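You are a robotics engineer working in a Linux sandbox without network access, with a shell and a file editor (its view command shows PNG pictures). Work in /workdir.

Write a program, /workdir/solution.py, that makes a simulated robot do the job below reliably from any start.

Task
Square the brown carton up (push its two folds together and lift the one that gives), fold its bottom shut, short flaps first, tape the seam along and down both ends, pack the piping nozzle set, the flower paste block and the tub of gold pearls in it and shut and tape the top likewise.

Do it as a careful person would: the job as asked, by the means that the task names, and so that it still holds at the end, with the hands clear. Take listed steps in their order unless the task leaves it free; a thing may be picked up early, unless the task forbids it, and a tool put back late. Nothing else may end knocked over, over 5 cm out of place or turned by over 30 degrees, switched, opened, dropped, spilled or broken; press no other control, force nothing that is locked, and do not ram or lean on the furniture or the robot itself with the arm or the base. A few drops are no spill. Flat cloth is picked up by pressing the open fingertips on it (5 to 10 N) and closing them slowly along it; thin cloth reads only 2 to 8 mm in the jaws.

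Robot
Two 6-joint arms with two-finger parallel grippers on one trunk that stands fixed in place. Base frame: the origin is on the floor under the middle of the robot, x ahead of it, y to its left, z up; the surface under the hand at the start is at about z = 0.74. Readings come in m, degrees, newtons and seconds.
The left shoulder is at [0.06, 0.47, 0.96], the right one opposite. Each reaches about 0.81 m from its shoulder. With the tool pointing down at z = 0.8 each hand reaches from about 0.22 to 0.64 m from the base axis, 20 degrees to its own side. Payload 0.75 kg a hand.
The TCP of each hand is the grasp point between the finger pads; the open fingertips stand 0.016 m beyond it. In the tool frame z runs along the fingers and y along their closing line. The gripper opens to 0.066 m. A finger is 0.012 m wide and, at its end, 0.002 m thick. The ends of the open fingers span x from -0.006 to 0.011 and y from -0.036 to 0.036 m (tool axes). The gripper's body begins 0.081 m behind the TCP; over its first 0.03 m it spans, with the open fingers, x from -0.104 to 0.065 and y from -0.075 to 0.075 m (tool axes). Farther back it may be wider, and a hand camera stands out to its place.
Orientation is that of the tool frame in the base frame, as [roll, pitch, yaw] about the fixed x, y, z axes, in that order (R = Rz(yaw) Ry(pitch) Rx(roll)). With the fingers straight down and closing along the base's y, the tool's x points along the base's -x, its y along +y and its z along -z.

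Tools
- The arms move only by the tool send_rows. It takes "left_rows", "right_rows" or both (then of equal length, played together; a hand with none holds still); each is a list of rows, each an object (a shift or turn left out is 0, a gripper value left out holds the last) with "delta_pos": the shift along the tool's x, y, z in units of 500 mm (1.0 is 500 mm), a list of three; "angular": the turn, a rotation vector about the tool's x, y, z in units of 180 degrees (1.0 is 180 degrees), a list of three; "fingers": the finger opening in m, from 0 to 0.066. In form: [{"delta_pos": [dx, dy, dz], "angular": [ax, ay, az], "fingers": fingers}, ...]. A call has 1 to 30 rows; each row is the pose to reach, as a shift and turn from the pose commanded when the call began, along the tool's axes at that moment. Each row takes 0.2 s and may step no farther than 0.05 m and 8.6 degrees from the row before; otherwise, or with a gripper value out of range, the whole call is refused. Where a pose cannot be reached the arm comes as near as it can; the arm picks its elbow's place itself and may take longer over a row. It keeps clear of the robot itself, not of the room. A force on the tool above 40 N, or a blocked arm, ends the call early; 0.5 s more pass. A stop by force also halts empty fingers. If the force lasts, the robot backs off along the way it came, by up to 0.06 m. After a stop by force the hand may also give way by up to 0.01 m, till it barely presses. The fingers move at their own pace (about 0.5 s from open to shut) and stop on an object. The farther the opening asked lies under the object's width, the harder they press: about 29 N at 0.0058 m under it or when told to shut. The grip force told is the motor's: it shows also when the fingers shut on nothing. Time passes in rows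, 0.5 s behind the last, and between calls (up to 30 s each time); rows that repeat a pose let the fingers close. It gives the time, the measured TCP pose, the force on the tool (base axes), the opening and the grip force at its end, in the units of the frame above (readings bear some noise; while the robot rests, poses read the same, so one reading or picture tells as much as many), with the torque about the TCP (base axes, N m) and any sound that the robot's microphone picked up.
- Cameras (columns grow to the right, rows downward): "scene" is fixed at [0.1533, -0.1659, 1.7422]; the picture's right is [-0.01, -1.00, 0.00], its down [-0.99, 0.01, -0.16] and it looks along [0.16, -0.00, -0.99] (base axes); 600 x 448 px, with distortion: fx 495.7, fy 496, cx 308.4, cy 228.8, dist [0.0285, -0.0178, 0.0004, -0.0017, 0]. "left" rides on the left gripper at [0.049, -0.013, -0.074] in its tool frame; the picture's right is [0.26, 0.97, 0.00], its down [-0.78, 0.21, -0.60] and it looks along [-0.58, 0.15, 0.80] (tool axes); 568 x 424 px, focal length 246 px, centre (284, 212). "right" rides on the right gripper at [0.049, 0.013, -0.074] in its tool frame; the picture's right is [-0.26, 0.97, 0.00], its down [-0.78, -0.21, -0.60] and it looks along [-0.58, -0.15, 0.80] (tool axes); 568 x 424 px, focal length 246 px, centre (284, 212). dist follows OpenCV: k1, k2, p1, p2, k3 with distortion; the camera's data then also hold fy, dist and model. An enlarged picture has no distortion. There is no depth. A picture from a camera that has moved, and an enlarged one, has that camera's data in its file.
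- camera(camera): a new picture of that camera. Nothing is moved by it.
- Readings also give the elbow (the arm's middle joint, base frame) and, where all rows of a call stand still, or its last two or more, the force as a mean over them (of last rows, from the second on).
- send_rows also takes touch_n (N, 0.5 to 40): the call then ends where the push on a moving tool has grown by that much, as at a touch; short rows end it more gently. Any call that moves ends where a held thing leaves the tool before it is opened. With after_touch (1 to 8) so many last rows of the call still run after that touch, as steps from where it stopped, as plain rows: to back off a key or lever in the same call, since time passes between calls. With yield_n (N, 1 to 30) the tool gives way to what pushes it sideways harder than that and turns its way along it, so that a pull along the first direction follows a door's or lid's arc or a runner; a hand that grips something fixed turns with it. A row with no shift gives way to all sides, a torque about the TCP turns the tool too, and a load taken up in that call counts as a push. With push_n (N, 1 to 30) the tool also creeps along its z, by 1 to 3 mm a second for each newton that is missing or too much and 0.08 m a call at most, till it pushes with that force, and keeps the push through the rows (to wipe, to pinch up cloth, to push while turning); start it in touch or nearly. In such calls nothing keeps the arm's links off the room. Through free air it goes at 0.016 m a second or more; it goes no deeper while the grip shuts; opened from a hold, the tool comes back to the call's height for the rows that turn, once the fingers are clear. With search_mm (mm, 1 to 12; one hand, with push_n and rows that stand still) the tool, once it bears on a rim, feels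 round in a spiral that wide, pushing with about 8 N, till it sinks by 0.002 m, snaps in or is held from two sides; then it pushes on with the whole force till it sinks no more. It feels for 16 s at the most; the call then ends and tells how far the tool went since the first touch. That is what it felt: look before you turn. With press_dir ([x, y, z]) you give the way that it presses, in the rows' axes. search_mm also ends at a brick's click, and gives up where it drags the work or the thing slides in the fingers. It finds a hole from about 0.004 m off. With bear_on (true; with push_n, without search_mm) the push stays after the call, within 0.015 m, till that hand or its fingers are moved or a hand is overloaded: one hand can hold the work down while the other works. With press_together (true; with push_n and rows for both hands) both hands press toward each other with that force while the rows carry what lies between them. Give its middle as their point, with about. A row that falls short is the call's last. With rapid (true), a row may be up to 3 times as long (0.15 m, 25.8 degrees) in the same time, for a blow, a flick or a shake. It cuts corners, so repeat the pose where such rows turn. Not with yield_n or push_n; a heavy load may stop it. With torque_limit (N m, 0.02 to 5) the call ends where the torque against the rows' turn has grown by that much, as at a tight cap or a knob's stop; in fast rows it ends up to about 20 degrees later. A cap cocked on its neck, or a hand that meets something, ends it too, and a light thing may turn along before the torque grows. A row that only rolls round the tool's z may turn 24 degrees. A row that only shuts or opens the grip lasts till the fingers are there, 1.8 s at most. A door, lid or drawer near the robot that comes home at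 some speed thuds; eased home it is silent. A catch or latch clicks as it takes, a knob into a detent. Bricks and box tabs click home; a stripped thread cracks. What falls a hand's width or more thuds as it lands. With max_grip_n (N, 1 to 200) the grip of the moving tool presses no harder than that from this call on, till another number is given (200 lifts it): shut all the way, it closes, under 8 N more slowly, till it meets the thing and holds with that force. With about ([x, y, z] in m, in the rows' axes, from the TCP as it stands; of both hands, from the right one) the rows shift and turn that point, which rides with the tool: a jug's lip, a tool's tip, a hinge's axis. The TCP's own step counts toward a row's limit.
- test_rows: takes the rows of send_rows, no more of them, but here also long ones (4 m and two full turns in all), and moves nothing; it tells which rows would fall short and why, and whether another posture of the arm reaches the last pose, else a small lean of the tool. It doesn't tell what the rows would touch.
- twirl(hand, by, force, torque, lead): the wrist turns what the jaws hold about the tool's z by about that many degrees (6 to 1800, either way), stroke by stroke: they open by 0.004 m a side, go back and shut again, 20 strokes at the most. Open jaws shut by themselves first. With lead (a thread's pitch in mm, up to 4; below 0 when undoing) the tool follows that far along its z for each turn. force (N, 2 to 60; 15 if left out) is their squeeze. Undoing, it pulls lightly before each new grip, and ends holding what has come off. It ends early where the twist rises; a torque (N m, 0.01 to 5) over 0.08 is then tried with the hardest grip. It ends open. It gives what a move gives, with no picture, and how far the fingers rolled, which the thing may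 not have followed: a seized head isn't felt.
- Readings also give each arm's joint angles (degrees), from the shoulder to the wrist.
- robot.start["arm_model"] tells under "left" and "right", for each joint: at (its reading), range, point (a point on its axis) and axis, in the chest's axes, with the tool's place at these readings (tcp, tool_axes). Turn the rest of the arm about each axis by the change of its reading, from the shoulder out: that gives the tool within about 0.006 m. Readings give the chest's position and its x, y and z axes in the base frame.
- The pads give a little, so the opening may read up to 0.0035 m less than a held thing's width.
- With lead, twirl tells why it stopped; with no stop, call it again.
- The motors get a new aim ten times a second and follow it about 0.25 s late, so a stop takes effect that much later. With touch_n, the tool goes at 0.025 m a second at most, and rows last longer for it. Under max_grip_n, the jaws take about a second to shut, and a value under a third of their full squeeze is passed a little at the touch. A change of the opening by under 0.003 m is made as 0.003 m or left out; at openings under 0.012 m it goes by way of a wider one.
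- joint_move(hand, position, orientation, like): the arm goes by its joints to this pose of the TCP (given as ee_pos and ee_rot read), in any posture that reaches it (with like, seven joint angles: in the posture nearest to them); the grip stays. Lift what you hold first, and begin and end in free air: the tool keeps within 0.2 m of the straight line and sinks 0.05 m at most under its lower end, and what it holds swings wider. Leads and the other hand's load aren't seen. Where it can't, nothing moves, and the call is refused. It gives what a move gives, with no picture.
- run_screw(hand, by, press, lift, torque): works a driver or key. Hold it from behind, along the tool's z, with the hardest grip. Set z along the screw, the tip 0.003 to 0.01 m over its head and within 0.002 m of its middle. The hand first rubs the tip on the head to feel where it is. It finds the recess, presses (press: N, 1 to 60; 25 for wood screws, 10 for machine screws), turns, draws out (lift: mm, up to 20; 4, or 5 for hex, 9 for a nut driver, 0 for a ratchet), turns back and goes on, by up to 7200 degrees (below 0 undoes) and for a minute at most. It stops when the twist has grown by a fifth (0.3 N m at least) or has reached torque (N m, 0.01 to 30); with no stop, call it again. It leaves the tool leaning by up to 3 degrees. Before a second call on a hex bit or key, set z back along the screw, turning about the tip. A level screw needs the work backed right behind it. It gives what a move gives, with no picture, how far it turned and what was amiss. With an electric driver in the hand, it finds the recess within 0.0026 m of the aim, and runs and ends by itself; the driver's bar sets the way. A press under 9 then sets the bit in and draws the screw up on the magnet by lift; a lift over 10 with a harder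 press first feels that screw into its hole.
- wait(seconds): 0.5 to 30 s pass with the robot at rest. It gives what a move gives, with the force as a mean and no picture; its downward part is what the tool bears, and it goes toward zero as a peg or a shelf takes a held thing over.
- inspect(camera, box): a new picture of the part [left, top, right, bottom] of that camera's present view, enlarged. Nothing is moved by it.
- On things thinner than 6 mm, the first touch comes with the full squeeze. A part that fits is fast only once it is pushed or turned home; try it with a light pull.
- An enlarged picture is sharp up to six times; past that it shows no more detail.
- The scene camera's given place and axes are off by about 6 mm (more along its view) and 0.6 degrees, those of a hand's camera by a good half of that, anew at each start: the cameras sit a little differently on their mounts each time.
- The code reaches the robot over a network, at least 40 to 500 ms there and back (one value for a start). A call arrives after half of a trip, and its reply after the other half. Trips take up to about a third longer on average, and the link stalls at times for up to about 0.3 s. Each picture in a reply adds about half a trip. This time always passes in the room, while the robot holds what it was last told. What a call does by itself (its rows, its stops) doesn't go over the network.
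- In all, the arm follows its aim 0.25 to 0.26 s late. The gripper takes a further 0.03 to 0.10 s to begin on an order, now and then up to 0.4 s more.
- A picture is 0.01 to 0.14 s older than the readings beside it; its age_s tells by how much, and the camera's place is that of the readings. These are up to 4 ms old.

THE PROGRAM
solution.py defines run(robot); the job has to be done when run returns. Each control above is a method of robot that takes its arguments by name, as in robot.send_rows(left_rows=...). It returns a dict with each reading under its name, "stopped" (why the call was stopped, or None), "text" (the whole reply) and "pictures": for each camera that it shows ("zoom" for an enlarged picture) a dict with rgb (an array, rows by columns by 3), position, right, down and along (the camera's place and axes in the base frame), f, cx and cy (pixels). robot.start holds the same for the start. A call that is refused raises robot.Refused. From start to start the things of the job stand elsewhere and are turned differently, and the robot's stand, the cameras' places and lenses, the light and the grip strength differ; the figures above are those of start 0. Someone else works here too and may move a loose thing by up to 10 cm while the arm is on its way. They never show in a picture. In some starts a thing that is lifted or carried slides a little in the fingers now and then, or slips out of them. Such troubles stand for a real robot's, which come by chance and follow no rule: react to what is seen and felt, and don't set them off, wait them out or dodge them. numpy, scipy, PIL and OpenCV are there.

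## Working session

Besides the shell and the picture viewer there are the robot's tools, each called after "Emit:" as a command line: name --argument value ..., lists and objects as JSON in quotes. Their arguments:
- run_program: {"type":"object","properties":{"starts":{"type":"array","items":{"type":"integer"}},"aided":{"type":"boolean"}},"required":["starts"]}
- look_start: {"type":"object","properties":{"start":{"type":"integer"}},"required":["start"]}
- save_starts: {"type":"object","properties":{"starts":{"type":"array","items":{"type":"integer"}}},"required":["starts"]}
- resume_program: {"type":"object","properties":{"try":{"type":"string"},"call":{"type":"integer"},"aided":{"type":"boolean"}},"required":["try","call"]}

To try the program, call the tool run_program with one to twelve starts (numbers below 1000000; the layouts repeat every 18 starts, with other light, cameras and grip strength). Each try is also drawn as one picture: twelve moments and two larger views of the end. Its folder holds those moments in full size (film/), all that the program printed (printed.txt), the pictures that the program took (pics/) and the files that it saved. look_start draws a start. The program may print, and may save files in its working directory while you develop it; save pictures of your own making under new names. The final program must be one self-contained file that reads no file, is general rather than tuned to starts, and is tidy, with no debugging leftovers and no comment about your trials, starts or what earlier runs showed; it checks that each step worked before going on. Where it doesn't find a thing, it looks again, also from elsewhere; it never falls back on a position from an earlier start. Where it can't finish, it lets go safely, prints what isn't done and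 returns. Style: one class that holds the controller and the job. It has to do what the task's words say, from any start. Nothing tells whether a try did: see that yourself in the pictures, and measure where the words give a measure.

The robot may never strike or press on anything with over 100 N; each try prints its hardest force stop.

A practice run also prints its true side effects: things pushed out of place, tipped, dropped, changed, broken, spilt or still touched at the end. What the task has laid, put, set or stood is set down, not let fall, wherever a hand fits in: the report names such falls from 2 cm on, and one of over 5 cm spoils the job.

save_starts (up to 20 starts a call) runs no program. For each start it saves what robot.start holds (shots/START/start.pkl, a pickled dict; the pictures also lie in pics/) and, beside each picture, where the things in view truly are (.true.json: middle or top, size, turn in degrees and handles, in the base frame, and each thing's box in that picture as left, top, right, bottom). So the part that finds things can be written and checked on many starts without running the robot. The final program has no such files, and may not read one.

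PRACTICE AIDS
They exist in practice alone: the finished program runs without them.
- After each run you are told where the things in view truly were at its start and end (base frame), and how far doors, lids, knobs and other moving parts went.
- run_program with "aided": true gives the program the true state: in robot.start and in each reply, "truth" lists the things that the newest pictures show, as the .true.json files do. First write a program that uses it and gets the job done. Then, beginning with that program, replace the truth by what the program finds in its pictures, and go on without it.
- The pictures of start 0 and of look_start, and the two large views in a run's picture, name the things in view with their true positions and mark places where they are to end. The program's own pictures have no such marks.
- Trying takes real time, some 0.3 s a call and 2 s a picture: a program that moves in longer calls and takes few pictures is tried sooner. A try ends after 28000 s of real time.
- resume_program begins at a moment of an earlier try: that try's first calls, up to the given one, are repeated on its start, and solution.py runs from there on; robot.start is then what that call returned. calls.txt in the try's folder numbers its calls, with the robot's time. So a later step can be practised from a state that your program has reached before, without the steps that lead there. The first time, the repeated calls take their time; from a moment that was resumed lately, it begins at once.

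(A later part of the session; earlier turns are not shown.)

```bash
cd /workdir && cat src/a_geom.py src/b_things.py src/c_ctrl.py
```

```text
"""Square up a flat carton, tape its bottom, pack three things into it and tape its top."""
from collections import namedtuple
from itertools import cycle, product

import cv2
import numpy as np
from scipy.optimize import least_squares
from scipy.spatial.transform import Rotation

X, Y, Z = np.eye(3)
ZERO = np.zeros(3)
HANDS = ("left", "right")
SIDE = {"left": 1, "right": -1}
TABLE = 0.74


# ---------------------------------------------------------------- geometry

def vec(*values):
    return np.array(values, float)


def unit(a):
    return np.asarray(a, float) / np.linalg.norm(a)


def level(a):
    """The horizontal part of a vector."""
    return a * vec(1, 1, 0)


def sind(degrees):
    return np.sin(np.radians(degrees))


def cosd(degrees):
    return np.cos(np.radians(degrees))


def tand(degrees):
    return np.tan(np.radians(degrees))


def heading(degrees):
    return vec(cosd(degrees), sind(degrees), 0)


def bearing(a):
    return np.degrees(np.arctan2(a[1], a[0]))


def wrap(degrees, period=360):
    return (degrees + period / 2) % period - period / 2


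def spin(axis, degrees):
    return Rotation.from_rotvec(np.radians(degrees) * unit(axis)).as_matrix()


def turn_between(a, b):
    """Rotation vector, in the axes of a, that turns orientation a into b."""
    return Rotation.from_matrix(a.T @ b).as_rotvec()


def axes(z, x):
    """The orientation with this z axis and its x axis as near to x as can be."""
    z = unit(z)
    x = unit(x - z * (x @ z))
    return np.column_stack([x, np.cross(z, x), z])


# ---------------------------------------------------------------- the arms

UPPER_ARM, ELBOW_OFFSET, FOREARM, HAND = 0.30594, np.radians(11.31), 0.3, 0.1997
STIFFNESS = vec(70, 265, 227, 40, 37, 8)                # N m / rad
FRICTION = vec(0.13, 1.27, 1.23, 0.07, 0.14, 0.03)      # N m
LOAD_FRICTION = vec(0.05, 0.24, 0.11, 0.1, 0, 0)        # and this share of a joint's load
SAG = vec(0, 0.47, 0.2, 0.3, 0.18, 0)                   # the share of the arm's weight that bends a joint
TIP = vec(0.0025, 0, 0.016)                             # the fingertips, in tool axes
OPEN = 0.066

# A wanted state of a hand: TCP, orientation, opening, the force it exerts and where (tool axes).
Goal = namedtuple("Goal", "p R fingers force at", defaults=(None, ZERO, TIP))


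def tip_goal(point, R, fingers=None, force=ZERO, at=TIP):
    """The goal that puts a point of the hand, the middle of the fingertips unless told, at this place."""
    return Goal(point - R @ at, R, fingers, force, at)


def leaning(towards, degrees, x):
    """Fingers down, the wrist leaning this way; the tool's x axis (the camera's side) as near to x as can be."""
    return axes(-Z * cosd(degrees) - unit(towards) * sind(degrees), x)


def shifted(goal, by):
    return goal._replace(p=goal.p + by)


def about_y(a):
    return np.array([[np.cos(a), 0, np.sin(a)], [0, 1, 0], [-np.sin(a), 0, np.cos(a)]])


def about_z(a):
    return np.array([[np.cos(a), -np.sin(a), 0], [np.sin(a), np.cos(a), 0], [0, 0, 1]])


def shoulder(hand):
    return vec(0.06, 0.47 * SIDE[hand], 0.96)


def forward(hand, q):
    """TCP, orientation, and a point on and the axis of each joint."""
    m, base = -SIDE[hand], shoulder(hand)
    waist = about_z(m * q[0])
    elbow = base + waist @ about_y(q[1] + ELBOW_OFFSET)[:, 2] * UPPER_ARM
    fore = waist @ about_y(q[1] + q[2])
    wrist = elbow + fore[:, 2] * FOREARM
    rolled = fore @ about_z(m * q[3])
    bent = rolled @ about_y(q[4])
    R = bent @ about_z(m * q[5])
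    points = np.array([base, base, elbow, wrist, wrist, wrist])
    joint_axes = np.array([m * Z, waist[:, 1], waist[:, 1], m * fore[:, 2], rolled[:, 1], m * bent[:, 2]])
    return wrist + R[:, 2] * HAND, R, points, joint_axes


def jacobian(hand, q):
    p, _, points, joint_axes = forward(hand, q)
    return np.vstack([np.cross(joint_axes, p - points).T, joint_axes.T])


def own_weight(hand, q):
    """The torque with which each joint holds the arm up."""
    _, R, points, joint_axes = forward(hand, q)
    masses = ((9, points[2], 2), (10, points[3], 3), (10, points[3] + 0.1 * R[:, 2], 6))
    return sum((np.cross(place - points, weight * Z) * joint_axes).sum(1) * (np.arange(6) < joints) for weight, place, joints in masses)


def stretch(hand, p, R):
    """Distance from shoulder to wrist at this pose."""
    return np.linalg.norm(p - R[:, 2] * HAND - shoulder(hand))


def inverse(hand, p, R, near=None):
    """Joint angles for a pose: those nearest to `near`, else those with the wrist bent down."""
    m, w = -SIDE[hand], p - R[:, 2] * HAND - shoulder(hand)
    d = min(np.linalg.norm(w), UPPER_ARM + FOREARM - 0.002)
    waist, slope = m * np.arctan2(w[1], w[0]), np.arctan2(np.hypot(w[0], w[1]), w[2])
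    upper = slope - np.arccos((UPPER_ARM ** 2 + d * d - FOREARM ** 2) / (2 * UPPER_ARM * d)) - ELBOW_OFFSET
    fore = slope + np.arccos((FOREARM ** 2 + d * d - UPPER_ARM ** 2) / (2 * FOREARM * d))
    M = (about_z(m * waist) @ about_y(fore)).T @ R
    both = [vec(waist, upper, fore - upper, m * np.arctan2(s * M[1, 2], s * M[0, 2]),
                s * np.arccos(np.clip(M[2, 2], -1, 1)), m * np.arctan2(s * M[2, 1], -s * M[2, 0])) for s in (1, -1)]
    if near is None:
        return both[0]
    for q in both:
        q[[3, 5]] += 2 * np.pi * np.round((near - q)[[3, 5]] / (2 * np.pi))
    return min(both, key=lambda q: np.abs(q - near).sum())



# Points on the gripper's rail, housing, camera and open fingers, in tool axes.
BODY = np.array([(x, y, -0.079) for x in (-0.025, 0.025) for y in np.linspace(-0.075, 0.075, 7)]
                + [(x, m * y, z) for m in (-1, 1) for x, y, z in (
                    (-0.065, 0.022, -0.09), (-0.104, 0.022, -0.09), (-0.121, 0.022, -0.12), (0.065, 0.026, -0.062),
                    (-0.03, 0.06, -0.045), (0.02, 0.06, -0.045), (0, 0.047, -0.02), (0, 0.036, 0.016))])
BASE_EDGE = vec(0.174, 0.86)                            # x and z of the upper front edge of the robot's base


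def base_gap(goal):
    """How far the gripper is from the robot's base."""
    return np.linalg.norm(np.maximum((goal.p + BODY @ goal.R.T)[:, ::2] - BASE_EDGE, 0), axis=1).min()


def workable(hand, goal, gap=0.015, reach=0.55):
    """Whether the arm gets to this pose in a good posture and clear of the base."""
    q = np.degrees(inverse(hand, goal.p, goal.R))
    return stretch(hand, goal.p, goal.R) < reach and base_gap(goal) > gap and 14 < q[4] < 120 and max(abs(q[[3, 5]])) < 163


def outward(hand, point):
    """The horizontal direction from the shoulder to a point."""
    return unit(level(point - shoulder(hand)))


def looking_at(hand, point, azimuth, tilt, roll, distance=0.27):
    """A pose from which the hand's camera sees the point; the angles are taken from the arm's own direction."""
    m = SIDE[hand]
    way = spin(Z, m * azimuth) @ outward(hand, point)
    R = leaning(-way, tilt, -way) @ spin(Z, m * roll)
    p = point - R @ (distance * vec(-0.58, 0.15 * m, 0.8) + vec(0.049, -0.013 * m, -0.074))
    p[2] = max(p[2], point[2] + 0.175)
    while stretch(hand, p, R) > 0.53:
        p = p - 0.01 * outward(hand, p - R[:, 2] * HAND)
    while base_gap(Goal(p, R)) < 0.045:
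        p = p + 0.005 * (X + Z)
    return Goal(p, R)


REST = {"left": Goal(vec(0.27, 0.50, 1.08), axes(-Z, -X)), "right": Goal(vec(0.22, -0.62, 1.12), axes(-Z, vec(-1, 0.8, 0)))}

# ---------------------------------------------------------------- the things

HALF_LENGTH, HALF_WIDTH, CARD = 0.105, 0.075, 0.0035    # the carton, inside
SHORT_HINGE, LONG_HINGE, FLAP = 0.047, 0.051, 0.075     # hinges above its middle, length of the flaps
SLOT = 0.002                                            # a flap is shorter than its wall at each side
ON_FLAPS, ON_BOTTOM = TABLE + 0.126, TABLE + 0.0545     # height of its middle


FRONT, LEFT, BACK, RIGHT = range(4)                     # walls and flaps, by where they stand

# How a hand pinches a flap: how far from its middle, and leaning how much along it towards its camera's side.
Pinch = namedtuple("Pinch", "hand flap along lean")
HOLD_FRONT, HOLD_BACK = Pinch("right", FRONT, -0.045, -25), Pinch("left", BACK, 0.045, 25)
BEND_FRONT, BEND_BACK = Pinch("right", FRONT, -0.04, 8), Pinch("left", BACK, 0.045, 8)
BEND_LEFT = Pinch("right", LEFT, 0.0, -15)


class Carton(namedtuple("Carton", "centre u flaps shear", defaults=((0, 0, 0, 0), 90.0))):
    """A standing carton: u runs along its seam to the left, v across it to the back; its upper flaps' angles."""

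    @property
    def v(self):
        return np.cross(self.u, Z)

    def at(self, along, across, up):
        return self.centre + along * self.u + across * self.v + up * Z

    def hinge(self, flap):
        """The middle of an upper flap's hinge, and the outward normal of its wall."""
        slant = sind(self.shear) * self.v - cosd(self.shear) * self.u
        side = 1 if flap in (LEFT, BACK) else -1
        if flap in (FRONT, BACK):
            return self.centre + side * HALF_WIDTH * slant + LONG_HINGE * Z, side * self.v
        return self.centre + side * HALF_LENGTH * self.u + SHORT_HINGE * Z, side * np.cross(Z, slant)

    def on_flap(self, flap, angle, radius, along=0.0, off=CARD / 2):
        """A point on an upper flap at this angle: so far from its hinge, along it and off its inner face."""
        hinge, out = self.hinge(flap)
        sideways = self.u if flap in (FRONT, BACK) else np.cross(out, Z) * np.sign(out @ self.u)
        return hinge + along * sideways + radius * (Z * cosd(angle) - out * sind(angle)) + off * (out * cosd(angle) + Z * sind(angle))

    def folded(self, flap, angle):
        return self._replace(flaps=tuple(angle if k == flap else a for k, a in enumerate(self.flaps)))

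    def moved(self, x):
        return self._replace(centre=vec(x[0], x[1], self.centre[2]), u=heading(x[2]))

    def blocks(self):
        lower = (0 if self.centre[2] > ON_BOTTOM + 0.03 else 90,) * 4
        return [b @ np.array([self.u, self.v, Z]) + self.centre for b in carton_blocks(self.shear, lower, self.flaps)]


def carton_blocks(shear=90.0, bottom=(0, 0, 0, 0), top=(0, 0, 0, 0)):
    """Walls and flaps (front, left, back, right; flaps in degrees from open) in the carton's own axes:
    x along the front wall to the left, y from it to the back wall, z from bottom to top."""
    slant = vec(-cosd(shear), sind(shear), 0)
    corner, blocks = -HALF_LENGTH * X - HALF_WIDTH * slant, []
    for i, (way, length, hinge) in enumerate([(X, 2 * HALF_LENGTH, LONG_HINGE), (slant, 2 * HALF_WIDTH, SHORT_HINGE),
                                              (-X, 2 * HALF_LENGTH, LONG_HINGE), (-slant, 2 * HALF_WIDTH, SHORT_HINGE)]):
        out = np.cross(way, Z)
        blocks.append(block(corner - hinge * Z, length * way, 2 * hinge * Z, CARD * out))
        for end, angle in ((-Z, bottom[i]), (Z, top[i])):
            blocks.append(block(corner + hinge * end + SLOT * way, (length - 2 * SLOT) * way,
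                                FLAP * (end * cosd(angle) - out * sind(angle)), CARD * (out * cosd(angle) + end * sind(angle))))
        corner = corner + length * way
    return blocks


def lying_shape(x):
    """The carton on its front wall; x: that wall's middle (x, y), the bearing of its length, the shear."""
    u = heading(x[2])
    R = np.column_stack([u, Z, np.cross(u, Z)])
    middle = vec(x[0], x[1], TABLE + CARD) + R @ vec(-cosd(x[3]), sind(x[3]), 0) * HALF_WIDTH
    return [b @ R.T + middle for b in carton_blocks(x[3])]


def flat_shape(x):
    return lying_shape(np.r_[x[:3], 2.0])



NOZZLES, PASTE, TUB, GUN, LEAFLET = "piping nozzle set", "flower paste block", "tub of gold pearls", "tape gun", "leaflet"
LEAFLET_LEAN = 30
ITEMS = {NOZZLES: (0.09, 0.052, 0.04, 1.0), PASTE: (0.085, 0.05, 0.034, 2.0), TUB: (0.048, 0.048, 0.064, 0.8)}  # size, weight

# The tape gun, in its own axes from the middle of its roll: x towards the nose, z out of its upper side as it lies.
GUN_LOAD, GUN_LEVEL = (5.2, vec(0.032, -0.015, -0.1)), TABLE + 0.029    # its weight, and where the wrist feels that
ROLLER, GUN_GRIP, HANDLE_TOP = vec(0.1055, -0.0625, 0), vec(-0.0815, -0.0275, -0.003), vec(-0.1255, -0.0275, 0.016)
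ROLLING = LONG_HINGE + CARD + 0.012                     # the roller on the shut flaps, above the carton's middle
GUN_BODY = np.array([c + r * heading(a) + z * Z for c, r in ((ZERO, 0.054), (ROLLER, 0.012), (vec(-0.178, -0.0275, 0), 0.011))
                     for a in range(0, 360, 30) for z in (-0.028, 0.028)])


def gun_grasp(gun, slant):
    """The hand on the handle of the gun as it lies at (x, y, bearing): upright, to drag it, or with the
    camera towards its nose and the fingers slanting that way, which keeps it from sagging when lifted."""
    R = spin(Z, gun[2])
    return Goal(vec(*gun[:2], GUN_LEVEL) + R @ GUN_GRIP, R @ (axes(-Z, -X) if slant is None else axes(vec(sind(slant), 0, -cosd(slant)), X)))


def leaflet_gap(leaflet, points):
    """How far points stay from the leaflet, whose foot has its middle at (x, y, bearing)."""
    x, y, z = ((points - vec(*leaflet[:2], TABLE)) @ spin(Z, leaflet[2])).T
    return np.max([z * sind(LEAFLET_LEAN) - y * cosd(LEAFLET_LEAN), np.abs(x) - 0.21, z - 0.265], 0).min()

class Setback(Exception):
    """A step did not come out as it should."""


class CartonJob:
    def __init__(self, robot):
        self.robot = robot
        self.now = robot.start
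        self.errors = {"scene": np.zeros(6), "left": np.zeros(12), "right": np.zeros(12)}
        self.scene = view_of(robot.start["pictures"]["scene"]) if "scene" in robot.start.get("pictures", {}) else None
        self.sent = {h: self.read_pose(h) for h in HANDS}   # the pose last commanded
        self.want = {h: Goal(*self.pose(h)) for h in HANDS}  # the state last aimed at
        self.model = {h: self.joints(h) for h in HANDS}     # its joint angles
        self.drag = {h: np.zeros(6) for h in HANDS}         # which way each joint last moved
        self.trim = {h: np.zeros(6) for h in HANDS}
        self.load = {h: (0.0, ZERO) for h in HANDS}         # weight carried and its centre (tool axes)
        self.heard = ""
        self.way_down = None                                # stations by which what is carried can be set down again
        self.places = {}                                    # where the things lie: x, y, bearing
        self.home = None                                    # where the tape gun belongs
        self.tube = None                                    # the carton while it lies: x, y, bearing, shear
        self.box = None                                     # the carton, once it stands
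        self.slack = set()                                  # hands whose push a stop has undone
        self.astray = set(HANDS)                            # hands whose commanded pose is not exactly known
        self.fold_heights = cycle((0.009, 0.0072, 0.0105))  # where a fingertip tries to push the flat carton's fold

    # ------------------------------------------------------------ controller

    def call(self, name, **arguments):
        try:
            reply = getattr(self.robot, name)(**arguments)
        except self.robot.Refused as refusal:
            return {"stopped": f"refused: {refusal}"}
        if "left_ee_pos" in reply:
            self.now = reply
            self.heard += str(reply.get("heard") or "")
        return reply

    def read_pose(self, hand):
        return vec(*self.now[hand + "_ee_pos"]), Rotation.from_euler("xyz", self.now[hand + "_ee_rot"], degrees=True).as_matrix()

    def read_joints(self, hand):
        return np.radians(np.delete(self.now[hand + "_joint angles"], 2))

    def joints(self, hand):
        return self.read_joints(hand) + self.errors[hand][:6]

    def pose(self, hand):
        return forward(hand, self.joints(hand))[:2]

    def tip(self, hand):
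        """Where the point of the hand is that its goal refers to."""
        p, R = self.pose(hand)
        return p + R @ self.want[hand].at

    def opening(self, hand):
        return self.now[hand + "_opening"]

    def command(self, hand, goal, q, drag):
        """The pose to ask for so that the soft arm comes to rest at the goal and exerts its force."""
        weight, centre = self.load[hand]
        wrench = np.r_[goal.force + weight * Z, np.cross(goal.R @ goal.at, goal.force) + np.cross(goal.R @ centre, weight * Z)]
        load, own = jacobian(hand, q).T @ wrench, own_weight(hand, q)
        torque = load + SAG * own + (FRICTION + LOAD_FRICTION * np.abs(load + own)) * drag
        return forward(hand, q + torque / STIFFNESS + self.trim[hand] - self.errors[hand][:6])[:2]

    def plan(self, paths, step, turn, by_joints):
        """Cuts the hands' paths into rows of equal number: (leg, {hand: (goal, joints)})."""
        here = {h: (self.want[h], self.model[h]) for h in paths}
        rows = []
        for leg in range(max(map(len, paths.values()))):
            ends = {h: path[min(leg, len(path) - 1)] for h, path in paths.items()}
            ways, count = {}, 1
            for h, end in ends.items():
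                start, q = here[h]
                ways[h] = (start, q, turn_between(start.R, end.R), inverse(h, end.p, end.R))
                count = max(count, np.linalg.norm(end.p - start.p) / step, np.degrees(np.linalg.norm(ways[h][2])) / turn,
                            np.linalg.norm(end.force - start.force) / 2.5,
                            np.degrees(np.abs(ways[h][3] - q).max()) / turn if by_joints else 0)
            count = int(np.ceil(count - 1e-6))
            for k in np.arange(1, count + 1) / count:
                for h, end in ends.items():
                    start, q0, rotation, q1 = ways[h]
                    if by_joints:
                        q = q0 + (q1 - q0) * k
                        p, R = forward(h, q)[:2]
                    else:
                        p, R = start.p + (end.p - start.p) * k, start.R @ Rotation.from_rotvec(rotation * k).as_matrix()
                        q = inverse(h, p, R, here[h][1])
                    here[h] = (end._replace(p=p, R=R, force=start.force + (end.force - start.force) * k), q)
                rows.append((leg, dict(here)))
        return rows

    def play(self, rows, options):
        """Sends planned rows. Returns the leg on which the robot stopped and why, or None."""
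        hands, last, queue = list(rows[0][1]), dict(self.sent), []
        for leg, row in rows:
            aims = {}
            for h, (goal, q) in row.items():
                self.drag[h] = np.clip(self.drag[h] + (q - self.model[h]) / 0.004, -1, 1)
                self.want[h], self.model[h] = goal, q
                aims[h] = self.command(h, goal, q, self.drag[h])
            turns = {h: turn_between(last[h][1], aims[h][1]) for h in hands}
            parts = int(max(max(np.linalg.norm(aims[h][0] - last[h][0]) / 0.0495,
                                np.degrees(np.linalg.norm(turns[h])) / 8.5) for h in hands)) + 1
            for k in np.arange(1, parts + 1) / parts:
                queue.append((leg, {h: (last[h][0] + (aims[h][0] - last[h][0]) * k,
                                        last[h][1] @ Rotation.from_rotvec(turns[h] * k).as_matrix(),
                                        row[h][0].fingers) for h in hands}))
            last.update(aims)
        self.slack -= set(hands)
        for first in range(0, len(queue), 30):
            batch, arguments = queue[first:first + 30], dict(options)
            for h in hands:
                p0, R0 = self.sent[h]
                arguments[h + "_rows"] = [
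                    {"delta_pos": (R0.T @ (p - p0) / 0.5).tolist(), "angular": (turn_between(R0, R) / np.pi).tolist(),
                     **({} if fingers is None else {"fingers": float(fingers)})} for p, R, fingers in (r[h] for _, r in batch)]
                self.sent[h] = batch[-1][1][h][:2]
            why = self.call("send_rows", **arguments)["stopped"]
            if why:
                leg = min(batch, key=lambda r: sum(np.linalg.norm(r[1][h][0] - self.read_pose(h)[0]) for h in hands))[0]
                self.take_stop(hands)
                return leg, why
        return None

    def take_stop(self, moving):
        """After a stop the robot holds both hands about where they are."""
        self.astray = set(HANDS)
        for h in HANDS:
            self.sent[h] = self.read_pose(h)
            if h in moving:
                self.want[h], self.model[h] = Goal(*self.pose(h), at=self.want[h].at), self.joints(h)
            else:
                self.slack.add(h)

    def move(self, left=None, right=None, step=0.03, turn=7.5, rest=0, by_joints=False, firm=False, **options):
        """Leads one or both hands through goals; if firm, also on after a jolt. Returns why it was stopped, or None."""
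        paths = {h: [g] if isinstance(g, Goal) else list(g) for h, g in zip(HANDS, (left, right)) if g is not None}
        for h in paths if by_joints else ():
            self.trim[h] = np.zeros(6)
            if h in self.astray:
                self.tie(h, *self.sent[h], self.read_joints(h))
        for _ in range(4):
            paths.update({h: [self.want[h]._replace(fingers=None)] for h in self.slack if h not in paths})
            rows = self.plan(paths, step, turn, by_joints)
            stop = self.play(rows + rows[-1:] * rest, options)
            if stop is None:
                return None
            leg, why = stop
            if not ("left the tool" in why and not any(self.load[h][0] for h in paths) or firm and "limit" in why):
                break
            paths = {h: path[min(leg, len(path) - 1):] for h, path in paths.items()}
        return why

    def go(self, left=None, right=None, **how):
        """A move that must not be stopped."""
        why = self.move(left, right, **how)
        if why:
            raise Setback(why.split(";")[0])

    def go_through(self, stations, **how):
        """Leads the hands through stations, each a goal by hand."""
        self.go(**{h: [s[h] for s in stations] for h in stations[0]}, **how)

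    def grip(self, hand, fingers, **options):
        self.move(**{hand: self.want[hand]._replace(fingers=fingers)}, rest=3, **options)
        return self.opening(hand)

    def expect(self, holds, otherwise):
        if not holds:
            raise Setback(otherwise)

    def check_grip(self, hand, least, most, what):
        self.expect(least < self.opening(hand) < most, f"{what} is not in the jaws")

    def settle(self, *hands, within=0.002):
        """Takes out what is left of the error of hands that stand in free air."""
        off = [h for h in hands if np.linalg.norm(self.pose(h)[0] - self.want[h].p) > within]
        for h in off:
            self.trim[h] = np.clip(self.trim[h] + self.model[h] - self.joints(h), -0.012, 0.012)
            self.model[h] = self.joints(h)
        if off:
            self.move(**{h: self.want[h] for h in off}, rest=1)

    def feel(self, way, reach, **goals):
        """Leads hands to their goals and on along a way, till each meets something. Returns how far each has got."""
        trail, got = {h: [] for h in goals}, {}
        for ahead in np.arange(0, reach, 0.0035):
            seeking = [h for h in goals if h not in got]
            self.go(**{h: shifted(goals[h], ahead * way) for h in seeking}, step=0.007 if ahead else 0.015)
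            for h in seeking:
                gone = (self.tip(h) - goals[h].p - goals[h].R @ goals[h].at) @ way
                trail[h].append(vec(ahead - gone, -way @ self.now[h + "_contact_force"]))
                lag, push = trail[h][-1] - np.min(trail[h], 0)
                if lag > (0.002 if push > 12 else 0.0042):
                    got[h] = gone
            if len(got) == len(goals):
                return got
        raise Setback("the hand meets nothing where it should")

    def tie(self, hand, p, R, q):
        """Commands a pose outright; the rows that follow then count from a known one."""
        if self.call("joint_move", hand=hand, position=p.tolist(), like=np.insert(np.degrees(q), 2, 0).tolist(),
                     orientation=Rotation.from_matrix(R).as_euler("xyz", degrees=True).tolist())["stopped"]:
            self.take_stop([hand])
        else:
            self.sent[hand] = p, R
            self.astray.discard(hand)

    def wake(self):
        """Takes both hands out of the view."""
        for h, (p, R, *_) in REST.items():
            self.tie(h, p, R, inverse(h, p, R))
            self.want[h], self.model[h] = Goal(*self.pose(h)), self.joints(h)

    def rest(self, *hands):
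        self.go(**{h: REST[h] for h in hands}, by_joints=True)

    def back_off(self, *hands):
        """Sets down what is still carried, opens the hands and takes them up and away."""
        stations, self.way_down = self.way_down, None
        if stations and any(self.load[h][0] == 0 or self.opening(h) > 0.015 for h in stations[0]):
            if any(self.pose(h)[0][2] > stations[1][h].p[2] + 0.02 for h in stations[0]):
                self.move(**{h: shifted(self.want[h], max(0.0, goal.p[2] - self.want[h].p[2]) * Z) for h, goal in stations[0].items()})
                self.move(**stations[0], by_joints=True)
            self.move(**stations[1], step=0.02)
            self.move(**stations[2], step=0.008)
        for h in hands:
            self.load[h] = (0.0, ZERO)
        self.move(**{h: Goal(*self.pose(h)) for h in hands}, step=0.008)
        self.move(**{h: Goal(*self.pose(h), OPEN) for h in hands}, rest=3)
        self.move(**{h: shifted(self.want[h], -0.04 * self.want[h].R[:, 2]) for h in hands}, step=0.02)
        self.move(**{h: shifted(self.want[h], max(0.0, 1.03 - self.want[h].p[2]) * Z) for h in hands}, step=0.025)
        self.move(**{h: REST[h] for h in hands}, by_joints=True)

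    def attempt(self, step, *arguments, tries=3, hands=HANDS):
        """Does a step, and begins it anew if it goes wrong."""
        for left_over in reversed(range(tries)):
            try:
                return step(*arguments)
            except Setback as setback:
                print(f"{step.__name__}: {setback}")
                if not left_over:
                    raise
                self.back_off(*hands)

    def snap(self, camera):
        """A new picture, with the camera where the robot believes it to be."""
        return view_of(self.call("camera", camera=camera)["pictures"][camera])

    def snap_close(self, point, radius):
        """An enlarged picture of the scene round a point."""
        height, width = self.scene.rgb.shape[:2]
        half = np.minimum(self.scene.f[0] * radius / np.linalg.norm(point - self.scene.p) * vec(4 / 3, 1), vec(width, height) / 2 - 1)
        middle = np.clip(project(self.scene, point), half, vec(width, height) - 1 - half)
        box = np.round(np.r_[middle - half, middle + half]).astype(int).tolist()
        return view_of(self.call("inspect", camera="scene", box=box)["pictures"]["zoom"])

    def look(self, camera="scene", point=None, radius=0.2):
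        """A new picture, with the camera where it truly is."""
        view = self.snap(camera) if point is None else self.snap_close(point, radius)
        if camera != "scene":
            return true_view(view, camera, self.read_joints(camera), self.errors[camera])
        view = past_base(true_view(view, camera, None, self.errors[camera]))
        return blanked(view, [solid for h in HANDS for solid in arm_solids(h, self.joints(h))])
```

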